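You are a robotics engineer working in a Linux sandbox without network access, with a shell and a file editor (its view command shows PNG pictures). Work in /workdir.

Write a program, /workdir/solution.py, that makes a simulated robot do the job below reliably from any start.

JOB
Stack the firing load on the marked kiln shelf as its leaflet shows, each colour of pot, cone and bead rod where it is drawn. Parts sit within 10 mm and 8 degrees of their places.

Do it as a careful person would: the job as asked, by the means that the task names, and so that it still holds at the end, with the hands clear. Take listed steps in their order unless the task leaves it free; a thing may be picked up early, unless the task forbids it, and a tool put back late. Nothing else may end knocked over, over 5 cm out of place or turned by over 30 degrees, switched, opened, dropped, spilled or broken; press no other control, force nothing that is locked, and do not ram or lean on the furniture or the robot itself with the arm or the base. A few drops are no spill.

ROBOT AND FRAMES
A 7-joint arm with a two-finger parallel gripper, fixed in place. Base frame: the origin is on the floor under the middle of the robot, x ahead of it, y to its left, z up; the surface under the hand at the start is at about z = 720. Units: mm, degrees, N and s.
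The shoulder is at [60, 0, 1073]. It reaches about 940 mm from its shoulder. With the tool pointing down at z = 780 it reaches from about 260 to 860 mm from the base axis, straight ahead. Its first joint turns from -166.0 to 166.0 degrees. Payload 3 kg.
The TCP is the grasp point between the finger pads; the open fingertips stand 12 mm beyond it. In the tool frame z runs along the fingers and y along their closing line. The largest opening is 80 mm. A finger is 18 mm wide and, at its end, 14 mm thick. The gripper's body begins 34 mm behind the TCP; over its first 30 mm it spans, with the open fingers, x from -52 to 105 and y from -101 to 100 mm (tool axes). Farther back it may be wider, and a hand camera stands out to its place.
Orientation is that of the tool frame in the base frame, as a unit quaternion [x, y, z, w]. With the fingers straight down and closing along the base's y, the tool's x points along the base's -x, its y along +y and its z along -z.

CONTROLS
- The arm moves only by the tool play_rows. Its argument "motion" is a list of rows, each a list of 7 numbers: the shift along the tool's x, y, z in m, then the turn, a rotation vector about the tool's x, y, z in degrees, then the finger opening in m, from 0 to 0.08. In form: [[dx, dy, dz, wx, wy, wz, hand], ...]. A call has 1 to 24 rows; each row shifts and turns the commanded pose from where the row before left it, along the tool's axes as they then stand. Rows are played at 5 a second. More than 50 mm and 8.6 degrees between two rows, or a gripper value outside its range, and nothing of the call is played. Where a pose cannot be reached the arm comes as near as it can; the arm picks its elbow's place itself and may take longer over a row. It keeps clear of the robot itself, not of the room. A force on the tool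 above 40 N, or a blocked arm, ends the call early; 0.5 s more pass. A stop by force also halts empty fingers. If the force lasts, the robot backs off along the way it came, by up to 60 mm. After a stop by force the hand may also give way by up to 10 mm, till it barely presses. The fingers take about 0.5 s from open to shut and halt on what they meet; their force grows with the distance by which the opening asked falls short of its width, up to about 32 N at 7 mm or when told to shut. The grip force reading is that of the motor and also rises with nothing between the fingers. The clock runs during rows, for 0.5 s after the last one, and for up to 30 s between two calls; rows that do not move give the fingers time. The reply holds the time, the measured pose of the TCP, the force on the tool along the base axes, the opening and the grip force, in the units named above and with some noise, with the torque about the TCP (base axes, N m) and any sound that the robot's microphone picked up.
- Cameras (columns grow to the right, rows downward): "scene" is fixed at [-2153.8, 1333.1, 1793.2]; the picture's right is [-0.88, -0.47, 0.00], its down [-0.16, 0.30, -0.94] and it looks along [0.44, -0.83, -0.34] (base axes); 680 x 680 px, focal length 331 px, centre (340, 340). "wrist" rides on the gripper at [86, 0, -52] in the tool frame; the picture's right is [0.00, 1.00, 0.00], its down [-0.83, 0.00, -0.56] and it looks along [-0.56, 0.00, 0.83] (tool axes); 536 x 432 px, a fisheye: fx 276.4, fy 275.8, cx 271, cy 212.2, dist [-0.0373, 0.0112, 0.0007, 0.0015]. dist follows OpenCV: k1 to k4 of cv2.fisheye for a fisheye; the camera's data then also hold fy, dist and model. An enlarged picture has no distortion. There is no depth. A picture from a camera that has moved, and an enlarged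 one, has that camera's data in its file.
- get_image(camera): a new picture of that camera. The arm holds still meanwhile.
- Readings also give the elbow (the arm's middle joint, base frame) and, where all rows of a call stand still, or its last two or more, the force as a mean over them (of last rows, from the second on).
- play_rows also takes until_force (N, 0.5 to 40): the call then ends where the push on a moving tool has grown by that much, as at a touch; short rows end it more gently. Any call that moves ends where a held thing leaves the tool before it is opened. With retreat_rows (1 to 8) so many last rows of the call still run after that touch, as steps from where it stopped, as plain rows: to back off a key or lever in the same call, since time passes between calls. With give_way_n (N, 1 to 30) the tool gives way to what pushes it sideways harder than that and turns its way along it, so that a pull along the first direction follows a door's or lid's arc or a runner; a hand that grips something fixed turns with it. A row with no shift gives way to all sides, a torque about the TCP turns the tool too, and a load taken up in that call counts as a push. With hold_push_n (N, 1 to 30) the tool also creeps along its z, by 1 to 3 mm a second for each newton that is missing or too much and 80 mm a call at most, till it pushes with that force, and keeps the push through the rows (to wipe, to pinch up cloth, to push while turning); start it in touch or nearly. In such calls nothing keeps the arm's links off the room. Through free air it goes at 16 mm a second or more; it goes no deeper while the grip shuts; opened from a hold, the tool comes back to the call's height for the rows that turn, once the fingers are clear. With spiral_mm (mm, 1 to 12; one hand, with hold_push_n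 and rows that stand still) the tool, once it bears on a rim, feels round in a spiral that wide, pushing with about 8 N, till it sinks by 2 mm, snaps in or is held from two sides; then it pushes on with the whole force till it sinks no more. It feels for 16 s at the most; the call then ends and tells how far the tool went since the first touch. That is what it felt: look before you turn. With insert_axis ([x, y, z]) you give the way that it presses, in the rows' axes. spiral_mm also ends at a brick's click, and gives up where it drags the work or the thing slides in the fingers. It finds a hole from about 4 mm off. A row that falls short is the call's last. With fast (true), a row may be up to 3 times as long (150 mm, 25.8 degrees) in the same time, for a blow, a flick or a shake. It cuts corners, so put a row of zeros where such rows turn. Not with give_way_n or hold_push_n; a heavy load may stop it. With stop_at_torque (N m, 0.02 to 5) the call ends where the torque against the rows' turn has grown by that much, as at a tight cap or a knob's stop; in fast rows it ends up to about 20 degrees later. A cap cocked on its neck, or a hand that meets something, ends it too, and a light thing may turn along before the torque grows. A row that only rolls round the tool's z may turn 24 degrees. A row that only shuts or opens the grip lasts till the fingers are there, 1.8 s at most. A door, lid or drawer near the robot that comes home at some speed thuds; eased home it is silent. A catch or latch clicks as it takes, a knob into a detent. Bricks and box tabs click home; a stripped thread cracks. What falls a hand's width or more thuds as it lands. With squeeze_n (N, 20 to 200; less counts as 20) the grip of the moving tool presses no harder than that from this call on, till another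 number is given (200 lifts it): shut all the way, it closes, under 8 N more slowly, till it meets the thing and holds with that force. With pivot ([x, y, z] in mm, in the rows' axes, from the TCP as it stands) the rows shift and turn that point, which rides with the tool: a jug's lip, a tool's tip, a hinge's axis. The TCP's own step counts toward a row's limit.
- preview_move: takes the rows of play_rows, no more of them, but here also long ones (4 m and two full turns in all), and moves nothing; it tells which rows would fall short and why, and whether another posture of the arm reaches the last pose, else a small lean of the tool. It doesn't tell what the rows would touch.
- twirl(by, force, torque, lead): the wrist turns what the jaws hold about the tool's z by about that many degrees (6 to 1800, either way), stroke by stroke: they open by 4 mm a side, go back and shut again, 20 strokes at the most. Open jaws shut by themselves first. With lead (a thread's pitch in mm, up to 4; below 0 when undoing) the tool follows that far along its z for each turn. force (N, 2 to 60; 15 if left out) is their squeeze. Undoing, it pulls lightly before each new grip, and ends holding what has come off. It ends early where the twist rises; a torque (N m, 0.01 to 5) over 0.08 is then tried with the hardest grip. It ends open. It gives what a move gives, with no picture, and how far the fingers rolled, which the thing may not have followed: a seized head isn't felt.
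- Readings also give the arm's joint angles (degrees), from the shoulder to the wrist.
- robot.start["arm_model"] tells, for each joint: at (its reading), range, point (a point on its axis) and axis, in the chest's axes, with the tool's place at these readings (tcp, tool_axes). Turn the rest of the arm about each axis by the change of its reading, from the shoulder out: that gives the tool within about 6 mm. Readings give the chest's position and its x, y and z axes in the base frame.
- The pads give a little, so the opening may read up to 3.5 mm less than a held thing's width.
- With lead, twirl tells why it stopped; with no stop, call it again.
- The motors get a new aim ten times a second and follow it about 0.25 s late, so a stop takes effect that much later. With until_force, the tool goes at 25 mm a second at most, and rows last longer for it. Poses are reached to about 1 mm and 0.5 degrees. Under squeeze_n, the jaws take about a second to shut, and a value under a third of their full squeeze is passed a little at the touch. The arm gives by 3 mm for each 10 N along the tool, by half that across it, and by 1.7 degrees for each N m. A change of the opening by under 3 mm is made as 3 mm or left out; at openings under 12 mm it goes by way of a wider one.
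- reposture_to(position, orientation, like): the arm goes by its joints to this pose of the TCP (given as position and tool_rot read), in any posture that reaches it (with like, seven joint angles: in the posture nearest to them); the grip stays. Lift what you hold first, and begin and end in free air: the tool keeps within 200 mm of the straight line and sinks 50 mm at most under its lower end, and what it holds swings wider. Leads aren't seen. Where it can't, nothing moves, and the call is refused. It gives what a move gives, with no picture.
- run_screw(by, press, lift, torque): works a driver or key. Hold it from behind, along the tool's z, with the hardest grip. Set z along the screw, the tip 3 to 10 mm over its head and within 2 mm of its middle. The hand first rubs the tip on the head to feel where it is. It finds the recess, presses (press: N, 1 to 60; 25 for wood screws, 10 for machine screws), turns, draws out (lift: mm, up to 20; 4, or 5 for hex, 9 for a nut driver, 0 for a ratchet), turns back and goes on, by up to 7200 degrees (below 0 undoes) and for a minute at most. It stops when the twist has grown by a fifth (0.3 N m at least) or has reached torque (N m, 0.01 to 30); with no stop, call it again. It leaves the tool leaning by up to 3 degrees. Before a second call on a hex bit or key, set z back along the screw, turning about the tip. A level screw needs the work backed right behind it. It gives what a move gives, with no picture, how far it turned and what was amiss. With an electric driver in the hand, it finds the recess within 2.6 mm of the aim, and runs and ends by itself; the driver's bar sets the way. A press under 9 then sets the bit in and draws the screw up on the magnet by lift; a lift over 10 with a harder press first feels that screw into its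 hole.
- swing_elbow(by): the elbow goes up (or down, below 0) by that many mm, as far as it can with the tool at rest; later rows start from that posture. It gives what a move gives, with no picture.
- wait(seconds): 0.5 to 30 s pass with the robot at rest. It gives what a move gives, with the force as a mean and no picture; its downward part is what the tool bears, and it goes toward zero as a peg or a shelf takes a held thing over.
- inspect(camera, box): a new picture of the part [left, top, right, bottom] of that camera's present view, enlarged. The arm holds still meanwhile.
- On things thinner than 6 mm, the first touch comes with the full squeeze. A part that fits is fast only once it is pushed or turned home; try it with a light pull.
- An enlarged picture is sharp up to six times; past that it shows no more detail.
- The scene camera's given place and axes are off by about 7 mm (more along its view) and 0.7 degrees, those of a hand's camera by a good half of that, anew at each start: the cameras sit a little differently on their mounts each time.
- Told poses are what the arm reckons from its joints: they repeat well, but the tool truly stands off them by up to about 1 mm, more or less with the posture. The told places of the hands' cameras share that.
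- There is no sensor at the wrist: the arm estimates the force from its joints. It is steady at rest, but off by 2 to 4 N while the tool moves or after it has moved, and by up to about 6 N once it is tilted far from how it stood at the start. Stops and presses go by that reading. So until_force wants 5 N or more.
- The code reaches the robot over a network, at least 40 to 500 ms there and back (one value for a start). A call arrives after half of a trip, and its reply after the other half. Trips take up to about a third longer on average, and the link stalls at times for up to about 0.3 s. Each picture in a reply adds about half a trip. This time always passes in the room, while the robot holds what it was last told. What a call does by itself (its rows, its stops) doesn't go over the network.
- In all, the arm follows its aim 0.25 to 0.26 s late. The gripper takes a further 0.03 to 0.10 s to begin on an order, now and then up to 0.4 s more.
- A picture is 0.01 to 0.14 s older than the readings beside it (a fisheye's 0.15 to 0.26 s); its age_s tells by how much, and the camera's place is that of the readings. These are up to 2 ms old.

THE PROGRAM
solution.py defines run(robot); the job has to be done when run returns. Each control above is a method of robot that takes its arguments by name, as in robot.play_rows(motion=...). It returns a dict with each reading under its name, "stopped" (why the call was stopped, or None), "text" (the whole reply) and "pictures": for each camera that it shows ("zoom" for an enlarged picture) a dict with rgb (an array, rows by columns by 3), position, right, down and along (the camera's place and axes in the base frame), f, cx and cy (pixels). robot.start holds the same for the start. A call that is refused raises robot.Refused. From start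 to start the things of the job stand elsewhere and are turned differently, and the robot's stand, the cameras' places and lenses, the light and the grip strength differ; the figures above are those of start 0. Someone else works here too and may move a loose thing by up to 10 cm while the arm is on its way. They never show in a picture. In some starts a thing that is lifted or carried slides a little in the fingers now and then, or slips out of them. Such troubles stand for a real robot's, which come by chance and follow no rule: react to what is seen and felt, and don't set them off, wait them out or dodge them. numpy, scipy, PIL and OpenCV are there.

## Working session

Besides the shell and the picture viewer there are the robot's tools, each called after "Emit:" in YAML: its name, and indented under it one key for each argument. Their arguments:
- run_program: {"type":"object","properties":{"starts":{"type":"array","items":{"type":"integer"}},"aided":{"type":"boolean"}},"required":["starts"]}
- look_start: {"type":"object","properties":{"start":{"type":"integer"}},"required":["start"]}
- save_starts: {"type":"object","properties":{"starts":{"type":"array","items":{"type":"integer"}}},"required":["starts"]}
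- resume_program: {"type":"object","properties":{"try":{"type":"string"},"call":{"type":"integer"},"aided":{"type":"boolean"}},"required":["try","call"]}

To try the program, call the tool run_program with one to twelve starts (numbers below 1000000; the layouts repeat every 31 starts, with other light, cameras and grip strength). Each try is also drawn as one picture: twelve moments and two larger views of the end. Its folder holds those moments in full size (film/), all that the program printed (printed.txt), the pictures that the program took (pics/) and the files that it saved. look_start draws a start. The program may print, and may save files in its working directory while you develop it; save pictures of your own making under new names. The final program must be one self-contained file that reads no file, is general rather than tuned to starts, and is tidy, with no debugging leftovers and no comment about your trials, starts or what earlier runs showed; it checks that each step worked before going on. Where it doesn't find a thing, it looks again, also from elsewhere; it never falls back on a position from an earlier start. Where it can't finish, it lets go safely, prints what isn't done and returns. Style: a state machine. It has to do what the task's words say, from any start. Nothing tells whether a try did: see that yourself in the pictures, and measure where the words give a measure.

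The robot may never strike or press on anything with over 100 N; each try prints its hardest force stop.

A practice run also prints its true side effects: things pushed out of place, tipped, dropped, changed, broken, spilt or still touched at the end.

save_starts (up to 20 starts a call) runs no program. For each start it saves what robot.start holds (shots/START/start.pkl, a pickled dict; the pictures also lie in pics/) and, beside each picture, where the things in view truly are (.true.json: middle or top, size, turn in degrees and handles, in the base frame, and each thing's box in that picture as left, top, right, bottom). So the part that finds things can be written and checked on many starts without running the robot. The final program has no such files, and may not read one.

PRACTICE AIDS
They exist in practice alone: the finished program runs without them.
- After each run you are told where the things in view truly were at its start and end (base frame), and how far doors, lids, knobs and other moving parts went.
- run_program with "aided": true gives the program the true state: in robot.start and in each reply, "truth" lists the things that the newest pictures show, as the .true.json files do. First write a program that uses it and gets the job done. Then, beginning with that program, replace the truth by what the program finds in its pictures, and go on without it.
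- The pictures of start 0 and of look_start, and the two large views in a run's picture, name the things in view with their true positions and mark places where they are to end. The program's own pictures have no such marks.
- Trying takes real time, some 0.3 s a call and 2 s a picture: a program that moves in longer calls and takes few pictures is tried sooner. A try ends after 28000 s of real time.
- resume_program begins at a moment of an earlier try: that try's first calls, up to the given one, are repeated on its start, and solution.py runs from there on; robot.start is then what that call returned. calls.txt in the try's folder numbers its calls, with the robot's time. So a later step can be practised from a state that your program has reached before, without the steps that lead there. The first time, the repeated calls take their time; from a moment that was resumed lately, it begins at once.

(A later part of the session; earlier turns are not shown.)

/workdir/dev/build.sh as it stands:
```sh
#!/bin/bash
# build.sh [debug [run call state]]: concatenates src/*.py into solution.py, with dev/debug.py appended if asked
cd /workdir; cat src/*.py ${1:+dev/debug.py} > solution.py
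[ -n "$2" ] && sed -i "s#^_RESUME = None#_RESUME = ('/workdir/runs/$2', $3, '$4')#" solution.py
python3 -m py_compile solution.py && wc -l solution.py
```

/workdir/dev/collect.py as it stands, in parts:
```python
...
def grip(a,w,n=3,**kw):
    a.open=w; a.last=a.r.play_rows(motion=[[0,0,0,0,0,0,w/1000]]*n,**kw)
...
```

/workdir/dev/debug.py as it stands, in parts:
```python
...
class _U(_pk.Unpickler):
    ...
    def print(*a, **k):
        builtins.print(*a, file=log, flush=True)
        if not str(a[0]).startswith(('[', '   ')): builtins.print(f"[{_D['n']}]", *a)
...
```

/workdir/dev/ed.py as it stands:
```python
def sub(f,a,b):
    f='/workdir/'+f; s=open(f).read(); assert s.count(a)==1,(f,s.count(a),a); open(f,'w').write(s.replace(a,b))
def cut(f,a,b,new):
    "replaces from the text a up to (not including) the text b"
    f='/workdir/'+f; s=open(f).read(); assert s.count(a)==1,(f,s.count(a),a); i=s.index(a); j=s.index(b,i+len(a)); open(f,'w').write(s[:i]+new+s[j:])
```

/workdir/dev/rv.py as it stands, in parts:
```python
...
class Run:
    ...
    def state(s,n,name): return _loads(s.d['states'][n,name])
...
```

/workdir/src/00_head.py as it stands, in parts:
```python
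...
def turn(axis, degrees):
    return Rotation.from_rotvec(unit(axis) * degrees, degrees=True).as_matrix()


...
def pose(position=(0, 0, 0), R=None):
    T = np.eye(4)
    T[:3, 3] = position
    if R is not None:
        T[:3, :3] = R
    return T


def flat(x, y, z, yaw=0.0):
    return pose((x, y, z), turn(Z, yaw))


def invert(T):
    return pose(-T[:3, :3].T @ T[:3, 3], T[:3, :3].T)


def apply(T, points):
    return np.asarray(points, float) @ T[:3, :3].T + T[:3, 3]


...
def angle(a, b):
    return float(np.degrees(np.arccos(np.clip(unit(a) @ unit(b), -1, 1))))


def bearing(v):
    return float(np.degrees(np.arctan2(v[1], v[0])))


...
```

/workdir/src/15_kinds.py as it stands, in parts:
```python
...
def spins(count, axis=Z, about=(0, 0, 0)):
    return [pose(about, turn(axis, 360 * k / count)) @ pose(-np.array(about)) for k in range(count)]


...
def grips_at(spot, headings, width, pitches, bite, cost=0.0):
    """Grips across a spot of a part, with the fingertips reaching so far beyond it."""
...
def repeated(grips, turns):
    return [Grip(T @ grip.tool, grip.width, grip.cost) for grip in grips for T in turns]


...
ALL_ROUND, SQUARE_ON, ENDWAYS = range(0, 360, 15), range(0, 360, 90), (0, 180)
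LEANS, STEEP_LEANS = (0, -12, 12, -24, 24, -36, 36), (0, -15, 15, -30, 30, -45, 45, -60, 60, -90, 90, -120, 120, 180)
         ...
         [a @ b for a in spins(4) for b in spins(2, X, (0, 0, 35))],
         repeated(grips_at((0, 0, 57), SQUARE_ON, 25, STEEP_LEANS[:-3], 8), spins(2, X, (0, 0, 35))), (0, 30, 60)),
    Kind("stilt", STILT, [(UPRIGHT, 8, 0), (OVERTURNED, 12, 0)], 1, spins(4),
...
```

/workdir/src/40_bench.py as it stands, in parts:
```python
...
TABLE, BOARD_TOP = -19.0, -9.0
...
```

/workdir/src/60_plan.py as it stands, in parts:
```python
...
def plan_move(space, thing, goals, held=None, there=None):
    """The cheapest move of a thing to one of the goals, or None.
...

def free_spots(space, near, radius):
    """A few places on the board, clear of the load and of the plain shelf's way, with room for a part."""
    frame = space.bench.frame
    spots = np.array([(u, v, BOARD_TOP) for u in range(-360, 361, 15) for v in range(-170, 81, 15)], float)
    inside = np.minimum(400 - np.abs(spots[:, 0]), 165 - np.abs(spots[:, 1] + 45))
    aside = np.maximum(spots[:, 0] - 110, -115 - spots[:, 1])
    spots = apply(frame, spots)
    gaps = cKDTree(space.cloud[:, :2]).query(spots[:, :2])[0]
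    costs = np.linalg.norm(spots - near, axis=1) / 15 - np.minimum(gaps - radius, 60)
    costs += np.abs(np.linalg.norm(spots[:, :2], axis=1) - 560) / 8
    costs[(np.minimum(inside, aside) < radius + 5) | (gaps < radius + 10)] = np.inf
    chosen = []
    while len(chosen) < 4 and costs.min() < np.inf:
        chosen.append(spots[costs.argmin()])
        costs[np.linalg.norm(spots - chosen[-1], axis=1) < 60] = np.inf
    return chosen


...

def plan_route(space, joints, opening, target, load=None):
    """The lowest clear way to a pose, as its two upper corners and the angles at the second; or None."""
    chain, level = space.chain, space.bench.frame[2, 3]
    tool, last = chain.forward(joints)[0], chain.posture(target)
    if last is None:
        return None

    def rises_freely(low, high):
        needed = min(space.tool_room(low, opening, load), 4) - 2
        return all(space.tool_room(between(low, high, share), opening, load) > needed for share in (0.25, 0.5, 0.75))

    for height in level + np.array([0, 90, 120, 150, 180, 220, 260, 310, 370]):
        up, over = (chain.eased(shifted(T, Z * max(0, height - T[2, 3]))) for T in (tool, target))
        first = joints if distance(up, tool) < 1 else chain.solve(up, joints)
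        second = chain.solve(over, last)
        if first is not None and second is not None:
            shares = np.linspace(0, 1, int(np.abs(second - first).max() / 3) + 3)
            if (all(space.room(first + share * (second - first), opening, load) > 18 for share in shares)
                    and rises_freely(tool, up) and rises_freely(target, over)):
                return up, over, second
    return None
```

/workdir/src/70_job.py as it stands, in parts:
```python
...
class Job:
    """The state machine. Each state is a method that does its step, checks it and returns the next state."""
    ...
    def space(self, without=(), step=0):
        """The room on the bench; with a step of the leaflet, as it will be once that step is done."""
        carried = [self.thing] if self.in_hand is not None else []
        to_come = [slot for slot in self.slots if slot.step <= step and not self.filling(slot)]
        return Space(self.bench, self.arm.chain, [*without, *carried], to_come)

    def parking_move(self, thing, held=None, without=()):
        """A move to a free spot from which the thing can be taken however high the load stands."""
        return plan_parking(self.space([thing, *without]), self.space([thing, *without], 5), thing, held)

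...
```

Emit:
run_program:
  starts: [0,2,3,4]
  aided: true

```text
start 0: the program ran to its end; ended at 400 s after 219 calls; force stops 0; side effects: none; picture: runs/013_start0/film.png
truly, at the start (base frame, mm): kiln stilt middle [378.0, -269.0, 737.0], turned -107.0 degrees; little pink pot middle [753.0, -469.0, 739.0], turned 3.0 degrees; kiln stilt middle [533.0, -399.0, 737.0], turned 14.0 degrees; little blue pot middle [629.0, -425.0, 749.0], turned 49.0 degrees; kiln stilt middle [615.0, -546.0, 735.0], turned -78.0 degrees; little green pot middle [672.0, -289.0, 749.0], turned -16.0 degrees; tall kiln post middle [473.0, 314.0, 755.0], turned -19.0 degrees; tall kiln post middle [564.0, 317.0, 732.0], turned -13.0 degrees; tall kiln post middle [401.0, -45.0, 765.0], turned 116.0 degrees; plain kiln shelf middle [600.0, 115.0, 774.0], turned -90.0 degrees; cone holder middle [420.0, -160.0, 738.0], turned -90.0 degrees; red witness cone middle [463.0, 35.0, 759.0], turned -90.0 degrees; yellow witness cone middle [428.0, -5.0, 759.0], turned -90.0 degrees; grey witness cone middle [403.0, 35.0, 759.0], turned -90.0 degrees; bead rack middle [494.0, -307.0, 751.0], turned -16.0 degrees; orange bead rod middle [475.0, -455.0, 750.0], turned -90.0 degrees
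truly, at the end (base frame, mm): kiln stilt middle [378.0, -269.0, 737.0], turned -107.0 degrees; kiln stilt middle [533.0, -399.0, 737.0], turned 14.0 degrees; little blue pot middle [629.0, -425.0, 749.0], turned 49.0 degrees; little green pot middle [672.0, -289.0, 749.0], turned -16.0 degrees; tall kiln post middle [473.0, 314.0, 755.0], turned -19.0 degrees; tall kiln post middle [564.0, 317.0, 732.0], turned -13.0 degrees; tall kiln post middle [401.0, -45.0, 765.0], turned 116.0 degrees; plain kiln shelf middle [600.0, 115.0, 774.0], turned -90.0 degrees; cone holder middle [420.0, -160.0, 738.0], turned -90.0 degrees; red witness cone middle [463.0, 35.0, 759.0], turned -90.0 degrees; yellow witness cone middle [428.0, -5.0, 759.0], turned -90.0 degrees; grey witness cone middle [403.0, 35.0, 759.0], turned -90.0 degrees; bead rack middle [494.0, -307.0, 751.0], turned -16.0 degrees; orange bead rod middle [475.0, -455.0, 750.0], turned -90.0 degrees; purple bead rod middle [425.0, -455.0, 750.0], turned -90.0 degrees; kiln board middle [540.0, -140.0, 745.0], turned -90.0 degrees
[58] plan: there is no way to take the clay holder
[84] plan: there is no way to take the clay holder
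[110] plan: there is no way to take the clay holder
[136] plan: there is no way to take the clay holder
[162] plan: there is no way to take the clay holder
[188] plan: there is no way to take the clay holder
[214] plan: there is no way to take the clay holder
[219] Not done: clay stilt (left), clay stilt (right), clay stilt (front), blue pot (left), green pot (right), pink pot (front), tan post (back), tan post (right), tan post (left), white shelf (on the posts), tan rack (back), clay holder (front), red cone (left), yellow cone (middle), grey cone (right), orange rod (front), purple rod (back).
[219] calls 219 pics 68 real 431 clock 400.0

start 2: the program ran to its end; ended at 916 s after 523 calls; force stops 0; side effects: none; picture: runs/013_start2/film.png
truly, at the start (base frame, mm): kiln stilt middle [639.0, 94.0, 737.0], turned 146.0 degrees; little pink pot middle [739.0, 117.0, 749.0], turned -45.0 degrees; kiln stilt middle [679.0, 33.0, 737.0], turned -170.0 degrees; little blue pot middle [830.0, 11.0, 749.0], turned -135.0 degrees; kiln stilt middle [733.0, -39.0, 737.0], turned -155.0 degrees; little green pot middle [667.0, 153.0, 749.0], turned 40.0 degrees; tall kiln post middle [176.0, 436.0, 765.0], turned 117.0 degrees; tall kiln post middle [43.0, 430.0, 732.0], turned 41.0 degrees; tall kiln post middle [216.0, 287.0, 765.0], turned -140.0 degrees; plain kiln shelf middle [343.0, 435.0, 774.0], turned -45.0 degrees; cone holder middle [446.0, 18.0, 738.0], turned 137.0 degrees; red witness cone middle [302.0, 281.0, 759.0], turned -45.0 degrees; yellow witness cone middle [306.0, 228.0, 759.0], turned -45.0 degrees; grey witness cone middle [260.0, 239.0, 759.0], turned -45.0 degrees; bead rack middle [556.0, 52.0, 751.0],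 turned -66.0 degrees; orange bead rod middle [658.0, -57.0, 750.0], turned -45.0 degrees
truly, at the end (base frame, mm): kiln stilt middle [496.0, 303.0, 746.0], turned 135.0 degrees; little pink pot middle [484.0, 217.0, 773.0], turned -20.0 degrees; kiln stilt middle [572.0, 228.0, 746.0], turned -135.0 degrees; little blue pot middle [496.0, 304.0, 773.0], turned -109.0 degrees; kiln stilt middle [484.0, 217.0, 746.0], turned -135.0 degrees; little green pot middle [572.0, 228.0, 773.0], turned 81.0 degrees; tall kiln post middle [512.0, 148.0, 774.0], turned 45.0 degrees; tall kiln post middle [733.0, 125.0, 742.0], turned -30.0 degrees; tall kiln post middle [561.0, 293.0, 774.0], turned 135.0 degrees; plain kiln shelf middle [343.0, 435.0, 774.0], turned -45.0 degrees; cone holder middle [446.0, 18.0, 738.0], turned 137.0 degrees; red witness cone middle [302.0, 281.0, 759.0], turned -45.0 degrees; yellow witness cone middle [306.0, 228.0, 759.0], turned -45.0 degrees; grey witness cone middle [260.0, 239.0, 759.0], turned -45.0 degrees; bead rack middle [557.0, 52.0, 751.0], turned -66.0 degrees; orange bead rod middle [658.0, -57.0, 750.0], turned -45.0 degrees
[523] Not done: tan post (left), white shelf (on the posts), tan rack (back), clay holder (front), red cone (left), yellow cone (middle), grey cone (right), orange rod (front), purple rod (back).
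[523] calls 523 pics 97 real 997 clock 915.3

start 3: the program ran to its end; ended at 724 s after 551 calls; force stops 0; side effects: none; picture: runs/013_start3/film.png
truly, at the start (base frame, mm): kiln stilt middle [525.0, -60.0, 737.0], turned -129.0 degrees; little pink pot middle [812.0, 107.0, 749.0], turned 26.0 degrees; kiln stilt middle [714.0, 21.0, 737.0], turned -45.0 degrees; little blue pot middle [834.0, 21.0, 749.0], turned -45.0 degrees; kiln stilt middle [785.0, -85.0, 737.0], turned 147.0 degrees; little green pot middle [663.0, 103.0, 749.0], turned -169.0 degrees; tall kiln post middle [187.0, 439.0, 755.0], turned 19.0 degrees; tall kiln post middle [227.0, 522.0, 732.0], turned -131.0 degrees; tall kiln post middle [380.0, 141.0, 765.0], turned -92.0 degrees; plain kiln shelf middle [378.0, 400.0, 774.0], turned -45.0 degrees; cone holder middle [420.0, 81.0, 738.0], turned -133.0 degrees; red witness cone middle [338.0, 246.0, 759.0], turned -45.0 degrees; yellow witness cone middle [341.0, 193.0, 759.0], turned -45.0 degrees; grey witness cone middle [295.0, 203.0, 759.0], turned -45.0 degrees; bead rack middle [569.0, 7.0, 751.0], turned 131.0 degrees; orange bead rod middle [693.0, -92.0, 750.0], turned -45.0 degrees
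truly, at the end (base frame, mm): kiln stilt middle [532.0, 268.0, 746.0], turned -135.0 degrees; little pink pot middle [521.0, 180.0, 773.0], turned 33.0 degrees; kiln stilt middle [609.0, 192.0, 746.0], turned -44.0 degrees; little blue pot middle [532.0, 268.0, 773.0], turned -12.0 degrees; kiln stilt middle [521.0, 180.0, 746.0], turned 135.0 degrees; little green pot middle [609.0, 193.0, 773.0], turned -164.0 degrees; tall kiln post middle [550.0, 112.0, 774.0], turned -45.0 degrees; tall kiln post middle [737.0, 36.0, 742.0], turned 150.0 degrees; tall kiln post middle [597.0, 257.0, 774.0], turned -135.0 degrees; plain kiln shelf middle [378.0, 400.0, 774.0], turned -45.0 degrees; cone holder middle [420.0, 81.0, 738.0], turned -133.0 degrees; red witness cone middle [338.0, 246.0, 759.0], turned -45.0 degrees; yellow witness cone middle [341.0, 193.0, 759.0], turned -45.0 degrees; grey witness cone middle [295.0, 203.0, 759.0], turned -45.0 degrees; bead rack middle [569.0, 7.0, 751.0], turned 131.0 degrees; orange bead rod middle [693.0, -92.0, 750.0], turned -45.0 degrees
[58] pick: the clay stilt has moved
[551] Not done: tan post (left), white shelf (on the posts), tan rack (back), clay holder (front), red cone (left), yellow cone (middle), grey cone (right), orange rod (front), purple rod (back).
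[551] calls 551 pics 106 real 849 clock 724.1

start 4: the program ran to its end; ended at 843 s after 592 calls; force stops 0; side effects: none; picture: runs/013_start4/film.png
truly, at the start (base frame, mm): kiln stilt middle [617.0, 221.0, 737.0], turned 43.0 degrees; little pink pot middle [740.0, 240.0, 749.0], turned -78.0 degrees; kiln stilt middle [602.0, 149.0, 737.0], turned 23.0 degrees; little blue pot middle [798.0, 108.0, 749.0], turned -143.0 degrees; kiln stilt middle [725.0, 71.0, 737.0], turned 163.0 degrees; little green pot middle [644.0, 302.0, 749.0], turned -89.0 degrees; tall kiln post middle [54.0, 543.0, 755.0], turned -35.0 degrees; tall kiln post middle [192.0, 475.0, 765.0], turned 73.0 degrees; tall kiln post middle [185.0, 393.0, 765.0], turned 23.0 degrees; plain kiln shelf middle [307.0, 541.0, 774.0], turned -45.0 degrees; cone holder middle [281.0, 232.0, 735.0], turned 127.0 degrees; red witness cone middle [267.0, 387.0, 759.0], turned -45.0 degrees; yellow witness cone middle [270.0, 334.0, 759.0], turned -45.0 degrees; grey witness cone middle [225.0, 345.0, 759.0], turned -45.0 degrees; bead rack middle [472.0, 102.0, 751.0], turned -105.0 degrees; orange bead rod middle [622.0, 50.0, 750.0], turned -45.0 degrees
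truly, at the end (base frame, mm): little pink pot middle [448.0, 324.0, 773.0], turned -58.0 degrees; little green pot middle [536.0, 335.0, 773.0], turned -89.0 degrees; tall kiln post middle [381.0, 349.0, 774.0], turned -45.0 degrees; tall kiln post middle [477.0, 252.0, 774.0], turned -45.0 degrees; plain kiln shelf middle [480.0, 348.0, 813.0], turned -44.0 degrees; cone holder middle [440.0, 315.0, 826.0], turned 135.0 degrees; red witness cone middle [416.0, 337.0, 851.0], turned -45.0 degrees; yellow witness cone middle [438.0, 313.0, 851.0], turned -45.0 degrees; grey witness cone middle [461.0, 291.0, 851.0], turned -45.0 degrees; bead rack middle [501.0, 376.0, 839.0], turned -45.0 degrees; orange bead rod middle [490.0, 364.0, 854.0], turned -45.0 degrees; purple bead rod middle [512.0, 387.0, 854.0], turned -45.0 degrees; marked kiln shelf middle [477.0, 350.0, 734.0], turned -45.0 degrees; kiln board middle [445.0, 318.0, 745.0], turned -45.0 degrees; firing load leaflet middle [665.0, 540.0, 853.0], turned -47.0 degrees
[592] The load is stacked as the leaflet shows.
[592] calls 592 pics 117 real 987 clock 843.4
```

```bash
cd /workdir/runs; sed -n '5,12p' 013_start0/log.txt | cut -c1-170; echo; awk '/post \(left\)/{n++} n>=1' 013_start2/log.txt | cut -c1-150 | head -34; echo;  sed -n '5,24p' 013_start3/log.txt | cut -c1-250; grep -h "shelf" 013_start4/log.txt | cut -c1-150
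```

```text
     found 17 
[52 73s] locate PARK holder
     #58 holder 2s2v m0.95 [  20.3 -165.5   -9. ] t0.1 y0.0 err [ 0.2  0.1 -0.2] true 0 -90.0
     #58 holder 1s2v m0.95 [  20.3 -165.5   -9. ] t0.1 y0.0 err [ 0.2  0.1 -0.2] true 0 -90.0
plan: there is no way to take the clay holder
[58 96s] recover 
[60 100s] survey 
     found 17 [('shelf', -255, 15, 37), ('rack', 167, -92, 13), ('holder', 20, -166, 0), ('pot', 285, 44, 11), ('pot', 149, 87, 10), ('pot', 330, 168, 1), ('post', -455, 

[288 515s] locate tan post (left)
     #294 post 1s2v m0.94 [-499.3 -198.3   -6.5] t90.3 y86.0 err [-1.2  1.1 -0. ] true 90 41.0
     #294 post 3s2v m0.94 [-499.3 -198.3   -6.5] t90.3 y86.0 err [-1.2  1.1 -0. ] true 90 41.0
     cost 0.0 tilts 0 0 roll 4 -6 open 41 35 park True
[294 527s] pick 
     #297 post 1s1v m0.97 [-499.5 -198.    -6.1] t90.7 y85.9 err [-1.1  1.3  0.2] true 90 41.0
     held 25.0
[307 553s] set_down 
     #309 post 1s1v m0.92 [230.8 103.1  43.2] t89.0 y14.9 err [0.2 2.2 0.5] true 91 -30.0
     stop 313 stopped in row 7 z 746.6 F [-0.5, 0.3, 0.6]
     down dz 0.6 slid [0. 0. 0. 0. 0. 0.] o 25.0
     #319 post 1s1v m0.95 [229.8 104.3   4. ] t90.2 y15.1 err [0.5 1.7 0.5] true 90 -30.0
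[319 571s] locate tan post (left)
     #325 post 1s2v m0.95 [230.  104.2   3.2] t90.0 y15.1 err [ 0.5  1.5 -0.1] true 90 -30.0
     #325 post 3s2v m0.95 [230.  104.2   3.2] t90.0 y15.1 err [ 0.5  1.5 -0.1] true 90 -30.0
     cost 0.0 tilts 0 0 roll -3 -3 open 41 35 park True
[325 582s] pick 
     #328 post 1s1v m0.97 [230.  103.8   3.7] t90.2 y15.1 err [0.2 1.2 0.3] true 90 -30.0
     held 25.0
[336 602s] set_down 
     #338 post 1s1v m0.96 [230.1 103.4  44.5] t90.6 y15.1 err [0.  1.9 0.9] true 90 -30.0
     stop 342 stopped in row 9 z 746.3 F [-0.7, 1.7, 1.6]
     down dz 0.1 slid [0. 0. 0. 0. 0. 0.] o 25.0
     #348 post 1s1v m0.98 [230.8 103.4   3.8] t90.1 y14.9 err [-0.6  1.4  0.4] true 90 -30.0
[348 620s] locate tan post (left)
     #354 post 1s2v m0.94 [231.2 103.7   3.3] t90.0 y14.8 err [-0.2  1.4 -0. ] true 90 -30.0
     #354 post 3s2v m0.94 [231.2 103.7   3.3] t90.0 y14.8 err [-0.2  1.4 -0. ] true 90 -30.0
     cost 0.0 tilts 0 0 roll -3 -3 open 41 35 park True
[354 631s] pick 
     #357 post 1s1v m0.98 [231.1 103.3   3.7] t90.1 y14.9 err [-0.5  1.1  0.3] true 90 -30.0
     held 25.0
[364 650s] set_down 
     #366 post 1s1v m0.94 [229.8 104.1  43.9] t90.5 y14.9 err [0.3 1.6 0.3] true 90 -30.0
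     stop 370 stopped in row 8 z 746.7 F [-0.2, 1.9, 0.4]

     found 17 
[49 61s] locate clay stilt (left)
     #55 stilt 2s2v m0.88 [250.  -15.8  -8.8] t0.6 y0.0 err [ 0.6 -0.3 -0.5] true 0 -45.0
     #55 stilt 6s2v m0.87 [250.  -15.8  -8.8] t0.6 y0.0 err [ 0.6 -0.3 -0.5] true 0 -45.0
     cost 0.2 tilts 1 0 roll -13 14 open 56 50 park False
[55 81s] pick 
     #58 stilt 1s1v m0.00 [249.7 -16.6  -8.8] t0.6 y-0.1 err [-54.1  49.4  -0.5] true 0 -46.0
pick: the clay stilt has moved
[58 84s] recover 
[60 87s] survey 
     found 17 [('shelf', -255, 15, 36), ('rack', 157, -129, 12), ('holder', 0, -182, -1), ('pot', 335, 69, 10), ('pot', 156, 6, 10), ('pot', 259, 114, 12), ('post', -450, -5, -7), ('post', -71, -167, 27), ('post', -418, -92, 17), ('stilt', 174, -207,
[78 106s] locate clay stilt (left)
     #84 stilt 5s2v m0.85 [ 173.6 -206.7   -8.5] t0.5 y6.3 err [ 0.9 -0.8 -0.2] true 0 -129.0
     #84 stilt 6s2v m0.87 [ 173.6 -206.7   -8.5] t0.5 y96.3 err [ 0.9 -0.8 -0.2] true 0 -129.0
     cost 2.4 tilts 0 0 roll -29 14 open 56 50 park False
[84 126s] pick 
     #87 stilt 1s1v m0.80 [ 173.6 -206.6   -8.3] t0.4 y96.1 err [ 1.  -0.8  0. ] true 0 -129.0
     held 38.5
[96 144s] set_down 
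     #98 stilt 1s1v m0.73 [-53.7  31.8  39.6] t0.1 y90.2 err [ 0.8  0.6 -1. ] true 0 -135.0
[0 0s] find_shelf 
[324 442s] locate white shelf (on the posts)
     #330 shelf 1s2v m0.96 [-254.9   15.5   31.1] t0.1 y0.0 err [-0.6 -0.   0.3] true 0 -45.0
     #330 shelf 1s2v m0.96 [-254.9   15.5   31.1] t0.1 y0.0 err [-0.6 -0.   0.3] true 0 -45.0
[330 454s] plan_shelf 
[330 454s] lift_shelf 
[339 479s] lay_shelf 
     shelf slide [-7.1 -0.6  0. ] -0.5
     #357 shelf 1s2v m0.76 [ 3.8  0.1 69.4] t0.3 y1.4 err [-1.1 -0.5 -0.5] true 0 -44.0
     #589 shelf 1s3v m0.72 [ 3.9  0.1 69.8] t0.3 y1.4 err [-1.1 -0.6 -0. ] true 0 -44.0
```

```bash
cd /workdir/dev; export OMP_NUM_THREADS=1; python3 - <<'E'
from ed import *
J='src/70_job.py'; P='src/60_plan.py'; K='src/15_kinds.py'
sub(K,'''repeated(grips_at((0, 0, 57), SQUARE_ON, 25, STEEP_LEANS[:-3], 8), spins(2, X, (0, 0, 35))), (0, 30, 60)),''',
'''repeated(grips_at((0, 0, 57), SQUARE_ON, 25, (0, -15, 15, -30, 30, -75, 75, -90, 90), 8)
                  + grips_at((0, 0, 59), SQUARE_ON, 25, (-40, 40, -45, 45, -50, 50, -60, 60), 2),
                  spins(2, X, (0, 0, 35))), (0, 30, 60)),''')
cut(P,'''def free_spots(''','''def plan_route(''','''def free_places(space, shape, rest, near):
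    """Poses of a part on the board that are clear of things, of the load and of the plain shelf's way."""
    frame, turned = space.bench.frame, (shape.skin - shape.middle) @ rest.T
    foot = pose(-Z * turned[:, 2].min(), rest) @ pose(-shape.middle)
    cover = turned[np.unique((turned[:, :2] / 12).round(), axis=0, return_index=True)[1]]
    spots = np.array([(u, v, BOARD_TOP) for u in range(-375, 376, 15) for v in range(-190, 106, 15)], float)
    taken, yaws = cKDTree(apply(invert(frame), space.cloud[::2])[:, :2]), np.arange(0, 360, 30)
    costs = []
    for yaw in yaws:
        u, v, _ = (spots[:, None] + cover @ turn(Z, yaw).T).T
        inside = np.min([400 - np.abs(u), 165 - np.abs(v + 45), np.maximum(u - 110, -120 - v)], (0, 1))
        gaps = np.minimum(taken.query(np.stack([u, v], -1), distance_upper_bound=50)[0].min(0), 50)
        costs.append(np.where((inside > 4) & (gaps > 14), -gaps, np.inf))
    in_room = apply(frame, spots)
    costs += np.linalg.norm(in_room - near, axis=1) / 15 + np.abs(np.linalg.norm(in_room[:, :2], axis=1) - 560) / 8
    places = []
    while len(places) < 60 and costs.min() < np.inf:
        i, k = np.unravel_index(costs.argmin(), costs.shape)
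        places.append(frame @ flat(*spots[k], yaws[i]) @ foot)
        costs[i, np.linalg.norm(spots - spots[k], axis=1) < 50] = np.inf
    return places


def plan_parking(space, there, thing, held=None):
    """A move that sets a thing down on a free spot, standing if that can be done; or None."""
    for rest, _, raised in thing.kind.rests:
        goals = [] if raised else free_places(there, thing.kind.shape, rest, thing.middle)
        if goals and (move := plan_move(space, thing, goals, held, there)):
            return move
    return None


''')
E
cat > t_state.py <<'E'
from rv import *
def job_at(run,n,name):
    r=Run(run); F,C,w,rd=r.state(n,name); j=Job(type('R',(),dict(start=r.d['start']))); j.__dict__.update(F); j.arm.calibration=C; j.arm.width=w; j.arm.reading.update(rd); return j
def show(j,m,th=None):
    if not m: print(None); return
    th=th or j.thing; a,c=th.pose@m.grip.tool,m.goal@m.grip.tool; L=invert(j.bench.frame)@m.goal
    print(f"cost {m.cost:.1f} tilts {angle(a[:3,2],-Z):.0f} {angle(c[:3,2],-Z):.0f} goal {L[:3,3]} tilt {angle(L[:3,2],Z):.0f} yaw {bearing(L[:3,0]):.0f} open {m.pick_opening} {m.release_opening}")
if __name__=='__main__':
    for a in sys.argv[1:]:
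        run,n=a.split(':'); j=job_at(run,int(n),'plan'); t0=time.time(); m=j.parking_move(j.thing); show(j,m); print(time.time()-t0)
E
grep -B3 "park True" ../runs/013_start3/log.txt | head -4; python3 t_state.py 013_start0:58 013_start2:294 013_start2:325 013_start3:$(grep -B1 "park True" ../runs/013_start3/log.txt | head -1 | awk '{print substr($1,2)}')
```

```text
[318 429s] locate tan post (left)
     #324 post 1s2v m0.91 [-482.9   -6.9   -6.7] t90.2 y94.1 err [ 0.7 -1.1 -1. ] true 90 -131.0
     #324 post 3s2v m0.90 [-482.9   -6.9   -6.8] t90.1 y94.1 err [ 0.7 -1.1 -1. ] true 90 -131.0
     cost 0.1 tilts 1 0 roll -20 -10 open 41 35 park True
cost 4.5 tilts 0 0 goal [330. -40.  -9.] tilt 0 yaw -90 open 50 44
1.3511970043182373
cost 40.3 tilts 45 45 goal [-375. -145.   61.] tilt 180 yaw 90 open 41 35
0.14808440208435059
cost 45.9 tilts 45 45 goal [180.  80.  -9.] tilt 0 yaw -150 open 41 35
0.25092244148254395
cost 40.6 tilts 45 45 goal [-375. -145.   61.] tilt 180 yaw 90 open 41 35
0.13943171501159668
```

```bash
cd /workdir; dev/build.sh debug
```

```text
1915 solution.py
```

Emit:
run_program:
  starts: [0,2,3,5,6,7,8,9]
  aided: true

```text
start 0: the program ran to its end; ended at 1028 s after 668 calls; force stops 0; side effects: none; picture: runs/014_start0/film.png
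truly, at the start (base frame, mm): kiln stilt middle [378.0, -269.0, 737.0], turned -107.0 degrees; little pink pot middle [753.0, -469.0, 739.0], turned 3.0 degrees; kiln stilt middle [533.0, -399.0, 737.0], turned 14.0 degrees; little blue pot middle [629.0, -425.0, 749.0], turned 49.0 degrees; kiln stilt middle [615.0, -546.0, 735.0], turned -78.0 degrees; little green pot middle [672.0, -289.0, 749.0], turned -16.0 degrees; tall kiln post middle [473.0, 314.0, 755.0], turned -19.0 degrees; tall kiln post middle [564.0, 317.0, 732.0], turned -13.0 degrees; tall kiln post middle [401.0, -45.0, 765.0], turned 116.0 degrees; plain kiln shelf middle [600.0, 115.0, 774.0], turned -90.0 degrees; cone holder middle [420.0, -160.0, 738.0], turned -90.0 degrees; red witness cone middle [463.0, 35.0, 759.0], turned -90.0 degrees; yellow witness cone middle [428.0, -5.0, 759.0], turned -90.0 degrees; grey witness cone middle [403.0, 35.0, 759.0], turned -90.0 degrees; bead rack middle [494.0, -307.0, 751.0], turned -16.0 degrees; orange bead rod middle [475.0, -455.0, 750.0], turned -90.0 degrees
truly, at the end (base frame, mm): little pink pot middle [545.0, -139.0, 773.0], turned 0.0 degrees; tall kiln post middle [517.0, -72.0, 774.0], turned -90.0 degrees; plain kiln shelf middle [584.0, -141.0, 813.0], turned -90.0 degrees; cone holder middle [536.0, -140.0, 826.0], turned -90.0 degrees; red witness cone middle [534.0, -108.0, 851.0], turned -90.0 degrees; yellow witness cone middle [534.0, -139.0, 851.0], turned -90.0 degrees; grey witness cone middle [535.0, -171.0, 851.0], turned -90.0 degrees; bead rack middle [621.0, -140.0, 839.0], turned -90.0 degrees; orange bead rod middle [605.0, -139.0, 854.0], turned 90.0 degrees; purple bead rod middle [637.0, -139.0, 854.0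], turned 90.0 degrees; marked kiln shelf middle [585.0, -140.0, 734.0], turned -90.0 degrees; kiln board middle [540.0, -140.0, 745.0], turned -90.0 degrees; firing load leaflet middle [854.0, -120.0, 853.0], turned -99.0 degrees
[668] The load is stacked as the leaflet shows.
[668] calls 668 pics 129 real 1051 clock 1027.9

start 2: the program ran to its end; ended at 1201 s after 645 calls; force stops 0; side effects: none; picture: runs/014_start2/film.png
truly, at the start (base frame, mm): kiln stilt middle [639.0, 94.0, 737.0], turned 146.0 degrees; little pink pot middle [739.0, 117.0, 749.0], turned -45.0 degrees; kiln stilt middle [679.0, 33.0, 737.0], turned -170.0 degrees; little blue pot middle [830.0, 11.0, 749.0], turned -135.0 degrees; kiln stilt middle [733.0, -39.0, 737.0], turned -155.0 degrees; little green pot middle [667.0, 153.0, 749.0], turned 40.0 degrees; tall kiln post middle [176.0, 436.0, 765.0], turned 117.0 degrees; tall kiln post middle [43.0, 430.0, 732.0], turned 41.0 degrees; tall kiln post middle [216.0, 287.0, 765.0], turned -140.0 degrees; plain kiln shelf middle [343.0, 435.0, 774.0], turned -45.0 degrees; cone holder middle [446.0, 18.0, 738.0], turned 137.0 degrees; red witness cone middle [302.0, 281.0, 759.0], turned -45.0 degrees; yellow witness cone middle [306.0, 228.0, 759.0], turned -45.0 degrees; grey witness cone middle [260.0, 239.0, 759.0], turned -45.0 degrees; bead rack middle [556.0, 52.0, 751.0], turned -66.0 degrees; orange bead rod middle [658.0, -57.0, 750.0], turned -45.0 degrees
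truly, at the end (base frame, mm): kiln stilt middle [496.0, 304.0, 746.0], turned 135.0 degrees; little blue pot middle [496.0, 305.0, 773.0], turned -106.0 degrees; kiln stilt middle [484.0, 217.0, 746.0], turned -135.0 degrees; tall kiln post middle [415.0, 244.0, 774.0], turned -45.0 degrees; plain kiln shelf middle [516.0, 242.0, 813.0], turned -45.0 degrees; cone holder middle [478.0, 209.0, 826.0], turned 135.0 degrees; red witness cone middle [454.0, 230.0, 851.0], turned -45.0 degrees; yellow witness cone middle [476.0, 208.0, 851.0], turned -45.0 degrees; grey witness cone middle [499.0, 185.0, 851.0], turned -46.0 degrees; bead rack middle [537.0, 270.0, 839.0], turned -45.0 degrees; orange bead rod middle [525.0, 259.0, 854.0], turned 135.0 degrees; purple bead rod middle [548.0, 281.0, 854.0], turned 135.0 degrees; marked kiln shelf middle [513.0, 244.0, 734.0], turned -45.0 degrees; kiln board middle [481.0, 212.0, 745.0], turned -45.0 degrees; firing load leaflet middle [670.0, 464.0, 853.0], turned -44.0 degrees
[517] locate: reposture_to was refused: it found no way there; nothing moved
[645] The load is stacked as the leaflet shows.
[645] calls 645 pics 128 real 1134 clock 1200.7

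start 3: the program ran to its end; ended at 670 s after 475 calls; force stops 6, the hardest at 248 N; side effects: none; picture: runs/014_start3/film.png
truly, at the start (base frame, mm): kiln stilt middle [525.0, -60.0, 737.0], turned -129.0 degrees; little pink pot middle [812.0, 107.0, 749.0], turned 26.0 degrees; kiln stilt middle [714.0, 21.0, 737.0], turned -45.0 degrees; little blue pot middle [834.0, 21.0, 749.0], turned -45.0 degrees; kiln stilt middle [785.0, -85.0, 737.0], turned 147.0 degrees; little green pot middle [663.0, 103.0, 749.0], turned -169.0 degrees; tall kiln post middle [187.0, 439.0, 755.0], turned 19.0 degrees; tall kiln post middle [227.0, 522.0, 732.0], turned -131.0 degrees; tall kiln post middle [380.0, 141.0, 765.0], turned -92.0 degrees; plain kiln shelf middle [378.0, 400.0, 774.0], turned -45.0 degrees; cone holder middle [420.0, 81.0, 738.0], turned -133.0 degrees; red witness cone middle [338.0, 246.0, 759.0], turned -45.0 degrees; yellow witness cone middle [341.0, 193.0, 759.0], turned -45.0 degrees; grey witness cone middle [295.0, 203.0, 759.0], turned -45.0 degrees; bead rack middle [569.0, 7.0, 751.0], turned 131.0 degrees; orange bead rod middle [693.0, -92.0, 750.0], turned -45.0 degrees
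truly, at the end (base frame, mm): kiln stilt middle [609.0, 191.0, 746.0], turned -135.0 degrees; little pink pot middle [521.0, 180.0, 773.0], turned 37.0 degrees; kiln stilt middle [533.0, 268.0, 746.0], turned -45.0 degrees; little blue pot middle [532.0, 268.0, 773.0], turned -23.0 degrees; kiln stilt middle [521.0, 180.0, 746.0], turned 135.0 degrees; little green pot middle [609.0, 192.0, 773.0], turned -157.0 degrees; tall kiln post middle [550.0, 112.0, 774.0], turned -45.0 degrees; tall kiln post middle [245.0, 591.0, 732.0], turned -130.0 degrees; tall kiln post middle [598.0, 257.0, 774.0], turned -135.0 degrees; plain kiln shelf middle [378.0, 400.0, 774.0], turned -45.0 degrees; cone holder middle [420.0, 81.0, 738.0], turned -133.0 degrees; red witness cone middle [338.0, 246.0, 759.0], turned -45.0 degrees; yellow witness cone middle [341.0, 193.0, 759.0], turned -45.0 degrees; grey witness cone middle [295.0, 203.0, 759.0], turned -45.0 degrees; bead rack middle [569.0, 7.0, 751.0], turned 131.0 degrees; orange bead rod middle [693.0, -92.0, 750.0], turned -45.0 degrees
[304] pick: the fingers did not close on the part
[333] pick: the arm stopped: the force on the tool passed its limit at 248 N (the readings are from after the stop); the commanded pose is now the measured one
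[360] pick: the arm stopped: the force on the tool passed its limit at 138 N (the readings are from after the stop); the commanded pose is now the measured one
[387] pick: the arm stopped: the force on the tool passed its limit at 62 N (the readings are from after the stop); the commanded pose is now the measured one
[414] pick: the arm stopped: the force on the tool passed its limit at 127 N (the readings are from after the stop); the commanded pose is now the measured one
[442] pick: the arm stopped: the force on the tool passed its limit at 95 N (the readings are from after the stop); the commanded pose is now the measured one
[470] pick: the arm stopped: the force on the tool passed its limit at 69 N (the readings are from after the stop); the commanded pose is now the measured one
[475] Not done: tan post (left), white shelf (on the posts), tan rack (back), clay holder (front), red cone (left), yellow cone (middle), grey cone (right), orange rod (front), purple rod (back).
[475] calls 475 pics 108 real 665 clock 669.8

start 5: the program ran to its end; ended at 908 s after 606 calls; force stops 0; side effects: none; picture: runs/014_start5/film.png
truly, at the start (base frame, mm): kiln stilt middle [570.0, -58.0, 733.0], turned -67.0 degrees; little pink pot middle [876.0, 175.0, 739.0], turned -107.0 degrees; kiln stilt middle [702.0, 142.0, 737.0], turned 138.0 degrees; little blue pot middle [765.0, 14.0, 749.0], turned 167.0 degrees; kiln stilt middle [847.0, 78.0, 736.0], turned 141.0 degrees; little green pot middle [641.0, 252.0, 749.0], turned 102.0 degrees; tall kiln post middle [168.0, 409.0, 765.0], turned -134.0 degrees; tall kiln post middle [134.0, 535.0, 755.0], turned 42.0 degrees; tall kiln post middle [174.0, 335.0, 755.0], turned -45.0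 degrees; plain kiln shelf middle [343.0, 506.0, 774.0], turned -45.0 degrees; cone holder middle [321.0, 200.0, 736.0], turned -29.0 degrees; red witness cone middle [302.0, 352.0, 759.0], turned -45.0 degrees; yellow witness cone middle [306.0, 299.0, 759.0], turned -45.0 degrees; grey witness cone middle [260.0, 309.0, 759.0], turned -45.0 degrees; bead rack middle [552.0, 111.0, 751.0], turned 139.0 degrees; orange bead rod middle [658.0, 14.0, 750.0], turned -45.0 degrees
truly, at the end (base frame, mm): little blue pot middle [496.0, 375.0, 773.0], turned -155.0 degrees; tall kiln post middle [417.0, 315.0, 774.0], turned -45.0 degrees; plain kiln shelf middle [513.0, 314.0, 813.0], turned -45.0 degrees; cone holder middle [479.0, 278.0, 826.0], turned 134.0 degrees; red witness cone middle [455.0, 299.0, 851.0], turned -45.0 degrees; yellow witness cone middle [477.0, 277.0, 851.0], turned -45.0 degrees; grey witness cone middle [498.0, 255.0, 851.0], turned -45.0 degrees; bead rack middle [537.0, 340.0, 839.0], turned 135.0 degrees; orange bead rod middle [526.0, 328.0, 854.0], turned -45.0 degrees; purple bead rod middle [549.0, 350.0, 854.0], turned 135.0 degrees; marked kiln shelf middle [513.0, 315.0, 734.0], turned -45.0 degrees; kiln board middle [481.0, 283.0, 745.0], turned -45.0 degrees; firing load leaflet middle [668.0, 491.0, 853.0], turned -45.0 degrees
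[606] The load is stacked as the leaflet shows.
[606] calls 606 pics 120 real 931 clock 907.9

start 6: the program ran to its end; ended at 884 s after 596 calls; force stops 0; side effects: none; picture: runs/014_start6/film.png
truly, at the start (base frame, mm): kiln stilt middle [538.0, -101.0, 733.0], turned -29.0 degrees; little pink pot middle [805.0, 8.0, 739.0], turned -74.0 degrees; kiln stilt middle [619.0, 92.0, 737.0], turned 137.0 degrees; little blue pot middle [697.0, 65.0, 749.0], turned -143.0 degrees; kiln stilt middle [668.0, -4.0, 737.0], turned -139.0 degrees; little green pot middle [639.0, 229.0, 749.0], turned 59.0 degrees; tall kiln post middle [156.0, 340.0, 765.0], turned -92.0 degrees; tall kiln post middle [98.0, 407.0, 765.0], turned 102.0 degrees; tall kiln post middle [212.0, 354.0, 765.0], turned -40.0 degrees; plain kiln shelf middle [307.0, 470.0, 774.0], turned -45.0 degrees; cone holder middle [406.0, 42.0, 736.0], turned 147.0 degrees; bead rack middle [335.0, 181.0, 751.0], turned -118.0 degrees; orange bead rod middle [622.0, -21.0, 750.0], turned -45.0 degrees; purple bead rod middle [587.0, -56.0, 750.0], turned -45.0 degrees
truly, at the end (base frame, mm): little blue pot middle [460.0, 340.0, 773.0], turned -109.0 degrees; tall kiln post middle [476.0, 181.0, 774.0], turned -134.0 degrees; tall kiln post middle [380.0, 279.0, 774.0], turned 45.0 degrees; plain kiln shelf middle [481.0, 284.0, 813.0], turned -45.0 degrees; cone holder middle [442.0, 245.0, 826.0], turned -46.0 degrees; red witness cone middle [419.0, 267.0, 851.0], turned -45.0 degrees; yellow witness cone middle [441.0, 244.0, 851.0], turned -45.0 degrees; grey witness cone middle [463.0, 222.0, 851.0], turned -46.0 degrees; bead rack middle [502.0, 305.0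, 839.0], turned -45.0 degrees; orange bead rod middle [490.0, 295.0, 854.0], turned 135.0 degrees; purple bead rod middle [513.0, 317.0, 854.0], turned 135.0 degrees; marked kiln shelf middle [477.0, 279.0, 734.0], turned -45.0 degrees; kiln board middle [445.0, 248.0, 745.0], turned -45.0 degrees; firing load leaflet middle [659.0, 476.0, 853.0], turned -53.0 degrees
[596] The load is stacked as the leaflet shows.
[596] calls 596 pics 116 real 903 clock 883.5

start 7: the program ran to its end; ended at 959 s after 634 calls; force stops 0; side effects: none; picture: runs/014_start7/film.png
truly, at the start (base frame, mm): kiln stilt middle [589.0, -153.0, 733.0], turned 113.0 degrees; little pink pot middle [849.0, 96.0, 745.0], turned 75.0 degrees; kiln stilt middle [624.0, 89.0, 737.0], turned 90.0 degrees; little blue pot middle [805.0, -119.0, 745.0], turned 35.0 degrees; kiln stilt middle [857.0, -11.0, 737.0], turned 69.0 degrees; little green pot middle [714.0, 142.0, 749.0], turned -45.0 degrees; tall kiln post middle [126.0, 420.0, 755.0], turned -44.0 degrees; tall kiln post middle [236.0, 455.0, 765.0], turned 39.0 degrees; tall kiln post middle [150.0, 325.0, 765.0], turned -83.0 degrees; plain kiln shelf middle [378.0, 400.0, 774.0], turned -45.0 degrees; cone holder middle [373.0, 96.0, 738.0], turned 142.0 degrees; red witness cone middle [338.0, 246.0, 759.0], turned -45.0 degrees; yellow witness cone middle [341.0, 193.0, 759.0], turned -45.0 degrees; grey witness cone middle [295.0, 203.0, 759.0], turned -45.0 degrees; bead rack middle [519.0, -56.0, 751.0], turned 131.0 degrees; orange bead rod middle [693.0, -92.0, 750.0], turned -45.0 degrees
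truly, at the end (base frame, mm): kiln stilt middle [519.0, 181.0, 746.0], turned 134.0 degrees; little pink pot middle [518.0, 182.0, 773.0], turned 106.0 degrees; tall kiln post middle [450.0, 208.0, 774.0], turned -135.0 degrees; tall kiln post middle [547.0, 112.0, 774.0], turned -135.0 degrees; plain kiln shelf middle [549.0, 208.0, 813.0], turned -45.0 degrees; cone holder middle [512.0, 173.0, 826.0], turned 135.0 degrees; red witness cone middle [488.0, 195.0, 851.0], turned -45.0 degrees; yellow witness cone middle [510.0, 172.0, 851.0], turned -45.0 degrees; grey witness cone middle [533.0, 149.0, 851.0], turned -46.0 degrees; bead rack middle [571.0, 234.0, 839.0], turned -45.0 degrees; orange bead rod middle [560.0, 223.0, 854.0], turned 135.0 degrees; purple bead rod middle [582.0, 246.0, 854.0], turned 135.0 degrees; marked kiln shelf middle [548.0, 209.0, 734.0], turned -45.0 degrees; kiln board middle [516.0, 177.0, 745.0], turned -45.0 degrees; firing load leaflet middle [709.0, 436.0, 853.0], turned -47.0 degrees
[508] locate: reposture_to was refused: it found no way there; nothing moved
[634] The load is stacked as the leaflet shows.
[634] calls 634 pics 125 real 947 clock 959.4

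start 8: the program ran to its end; ended at 949 s after 627 calls; force stops 0; side effects: none; picture: runs/014_start8/film.png
truly, at the start (base frame, mm): kiln stilt middle [519.0, 185.0, 737.0], turned 72.0 degrees; little pink pot middle [704.0, 223.0, 749.0], turned -45.0 degrees; kiln stilt middle [636.0, 129.0, 737.0], turned 10.0 degrees; little blue pot middle [744.0, 144.0, 749.0], turned -31.0 degrees; kiln stilt middle [755.0, 46.0, 734.0], turned -95.0 degrees; little green pot middle [573.0, 234.0, 749.0], turned 30.0 degrees; tall kiln post middle [123.0, 468.0, 765.0], turned 24.0 degrees; tall kiln post middle [68.0, 495.0, 765.0], turned -59.0 degrees; tall kiln post middle [163.0, 383.0, 765.0], turned -25.0 degrees; plain kiln shelf middle [308.0, 541.0, 774.0], turned -45.0 degrees; cone holder middle [311.0, 222.0, 738.0], turned -19.0 degrees; red witness cone middle [267.0, 387.0, 759.0], turned -45.0 degrees; yellow witness cone middle [271.0, 334.0, 759.0], turned -45.0 degrees; grey witness cone middle [225.0, 345.0, 759.0], turned -45.0 degrees; bead rack middle [445.0, 97.0, 751.0], turned -61.0 degrees; orange bead rod middle [622.0, 49.0, 750.0], turned -45.0 degrees
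truly, at the end (base frame, mm): little pink pot middle [448.0, 323.0, 773.0], turned -13.0 degrees; kiln stilt middle [536.0, 334.0, 746.0], turned 40.0 degrees; kiln stilt middle [448.0, 322.0, 746.0], turned -135.0 degrees; little green pot middle [536.0, 334.0, 773.0], turned 31.0 degrees; tall kiln post middle [476.0, 254.0, 774.0], turned -44.0 degrees; tall kiln post middle [380.0, 350.0, 774.0], turned -45.0 degrees; plain kiln shelf middle [480.0, 350.0, 813.0], turned -45.0 degrees; cone holder middle [441.0, 316.0, 826.0], turned -45.0 degrees; red witness cone middle [417.0, 337.0, 851.0], turned -45.0 degrees; yellow witness cone middle [440.0, 315.0, 851.0], turned -45.0 degrees; grey witness cone middle [462.0, 291.0, 851.0], turned -45.0 degrees; bead rack middle [502.0, 375.0, 839.0], turned -45.0 degrees; orange bead rod middle [490.0, 364.0, 854.0], turned -45.0 degrees; purple bead rod middle [513.0, 387.0, 854.0], turned -45.0 degrees; marked kiln shelf middle [477.0, 350.0, 734.0], turned -45.0 degrees; kiln board middle [445.0, 318.0, 745.0], turned -45.0 degrees
[627] The load is stacked as the leaflet shows.
[627] calls 627 pics 122 real 1001 clock 949.0

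start 9: the program ran to its end; ended at 863 s after 599 calls; force stops 0; side effects: none; picture: runs/014_start9/film.png
truly, at the start (base frame, mm): kiln stilt middle [279.0, 183.0, 737.0], turned 142.0 degrees; little pink pot middle [760.0, 110.0, 749.0], turned -166.0 degrees; kiln stilt middle [546.0, -95.0, 735.0], turned 163.0 degrees; little blue pot middle [756.0, -24.0, 746.0], turned 5.0 degrees; kiln stilt middle [680.0, 52.0, 737.0], turned -51.0 degrees; little green pot middle [603.0, 73.0, 749.0], turned -158.0 degrees; tall kiln post middle [89.0, 530.0, 755.0], turned -63.0 degrees; tall kiln post middle [147.0, 426.0, 765.0], turned 10.0 degrees; tall kiln post middle [174.0, 338.0, 765.0], turned -139.0 degrees; plain kiln shelf middle [307.0, 470.0, 774.0], turned -45.0 degrees; cone holder middle [387.0, 113.0, 738.0], turned 80.0 degrees; red witness cone middle [267.0, 317.0, 759.0], turned -45.0 degrees; yellow witness cone middle [271.0, 264.0, 759.0], turned -45.0 degrees; grey witness cone middle [225.0, 274.0, 759.0], turned -45.0 degrees; bead rack middle [468.0, 18.0, 751.0], turned -126.0 degrees; orange bead rod middle [622.0, -21.0, 750.0], turned -45.0 degrees
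truly, at the end (base frame, mm): little blue pot middle [460.0, 339.0, 773.0], turned 119.0 degrees; tall kiln post middle [381.0, 280.0, 774.0], turned -135.0 degrees; plain kiln shelf middle [478.0, 278.0, 813.0], turned -44.0 degrees; cone holder middle [441.0, 244.0, 826.0], turned 135.0 degrees; red witness cone middle [417.0, 265.0, 851.0], turned -45.0 degrees; yellow witness cone middle [439.0, 243.0, 851.0], turned -45.0 degrees; grey witness cone middle [461.0, 221.0, 851.0], turned -46.0 degrees; bead rack middle [500.0, 305.0, 839.0], turned -45.0 degrees; orange bead rod middle [490.0, 292.0, 854.0], turned 135.0 degrees; purple bead rod middle [512.0, 315.0, 854.0], turned 135.0 degrees; marked kiln shelf middle [477.0, 279.0, 734.0], turned -45.0 degrees; kiln board middle [445.0, 248.0, 745.0], turned -45.0 degrees; firing load leaflet middle [633.0, 467.0, 853.0], turned -45.0 degrees
[599] The load is stacked as the leaflet shows.
[599] calls 599 pics 118 real 876 clock 863.3
```

```bash
cd /workdir; cd runs; awk '/post \(left\)/{n++} n>=1' 014_start3/log.txt | cut -c1-150 | head -24; cd ../dev;  SIZE=400 COLS=3 python3 rv.py 014_start3 297 300 330
```

```text
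[291 384s] locate tan post (left)
     #297 post 1s2v m0.90 [-483.    -7.2   -6.8] t89.9 y94.1 err [ 0.6 -1.1 -1. ] true 90 -131.0
     #297 post 3s2v m0.91 [-483.    -7.2   -6.8] t89.9 y94.1 err [ 0.6 -1.1 -1. ] true 90 -131.0
     cost 40.8 tilts 45 45 roll -19 -19 open 41 35 park True
[297 393s] pick 
     #300 post 1s1v m0.97 [-483.4   -7.4   -6.5] t89.8 y94.1 err [ 0.3 -1.  -0.6] true 90 -131.0
pick: the fingers did not close on the part
[304 404s] recover 
[307 408s] survey 
     found 17 [('shelf', -255, 15, 36), ('rack', 164, -130, 12), ('holder', 0, -181, -1), ('post', -484, 56, -6), ('cone', -175, -120, 21), ('cone', -
[326 430s] locate tan post (left)
     #332 post 1s2v m0.94 [-519.6   53.9   -7. ] t90.2 y95.0 err [ 0.2 -0.6 -1.4] true 90 -130.0
     #332 post 3s2v m0.94 [-519.6   53.9   -7. ] t90.2 y95.0 err [ 0.2 -0.6 -1.4] true 90 -130.0
     cost 40.5 tilts 45 45 roll -20 -19 open 41 35 park True
[332 447s] pick 
     stop 333 the force on the tool passed its limit at 248 N (the readings are from after the stop); th z 803.5 F [2.3, -2.4, -0.4]
pick: the arm stopped: the force on the tool passed its limit at 248 N (the readings are from after the stop); the commanded pose is now the measured 
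[333 450s] recover 
[335 453s] survey 
     found 17 [('shelf', -255, 15, 36), ('rack', 158, -129, 12), ('holder', 0, -181, 0), ('post', -485, 56, -7), ('cone', -174, -120, 22), ('cone', -1
[353 474s] locate tan post (left)
     #359 post 1s2v m0.93 [-519.6   53.9   -6.7] t90.0 y95.0 err [ 0.2 -0.6 -1. ] true 90 -130.0
     #359 post 3s2v m0.92 [-519.6   53.9   -6.7] t90.0 y95.0 err [ 0.2 -0.6 -1. ] true 90 -130.0
     cost 40.6 tilts 45 45 roll -20 -19 open 41 35 park TrueTraceback (most recent call last):
  File "/workdir/dev/rv.py", line 22, in <module>
    n,_,i=a.partition(':'); f=r.at(int(n))[int(i or -1)]
                              ~~~~~~~~~~~~^^^^^^^^^^^^^^
IndexError: list index out of range
```

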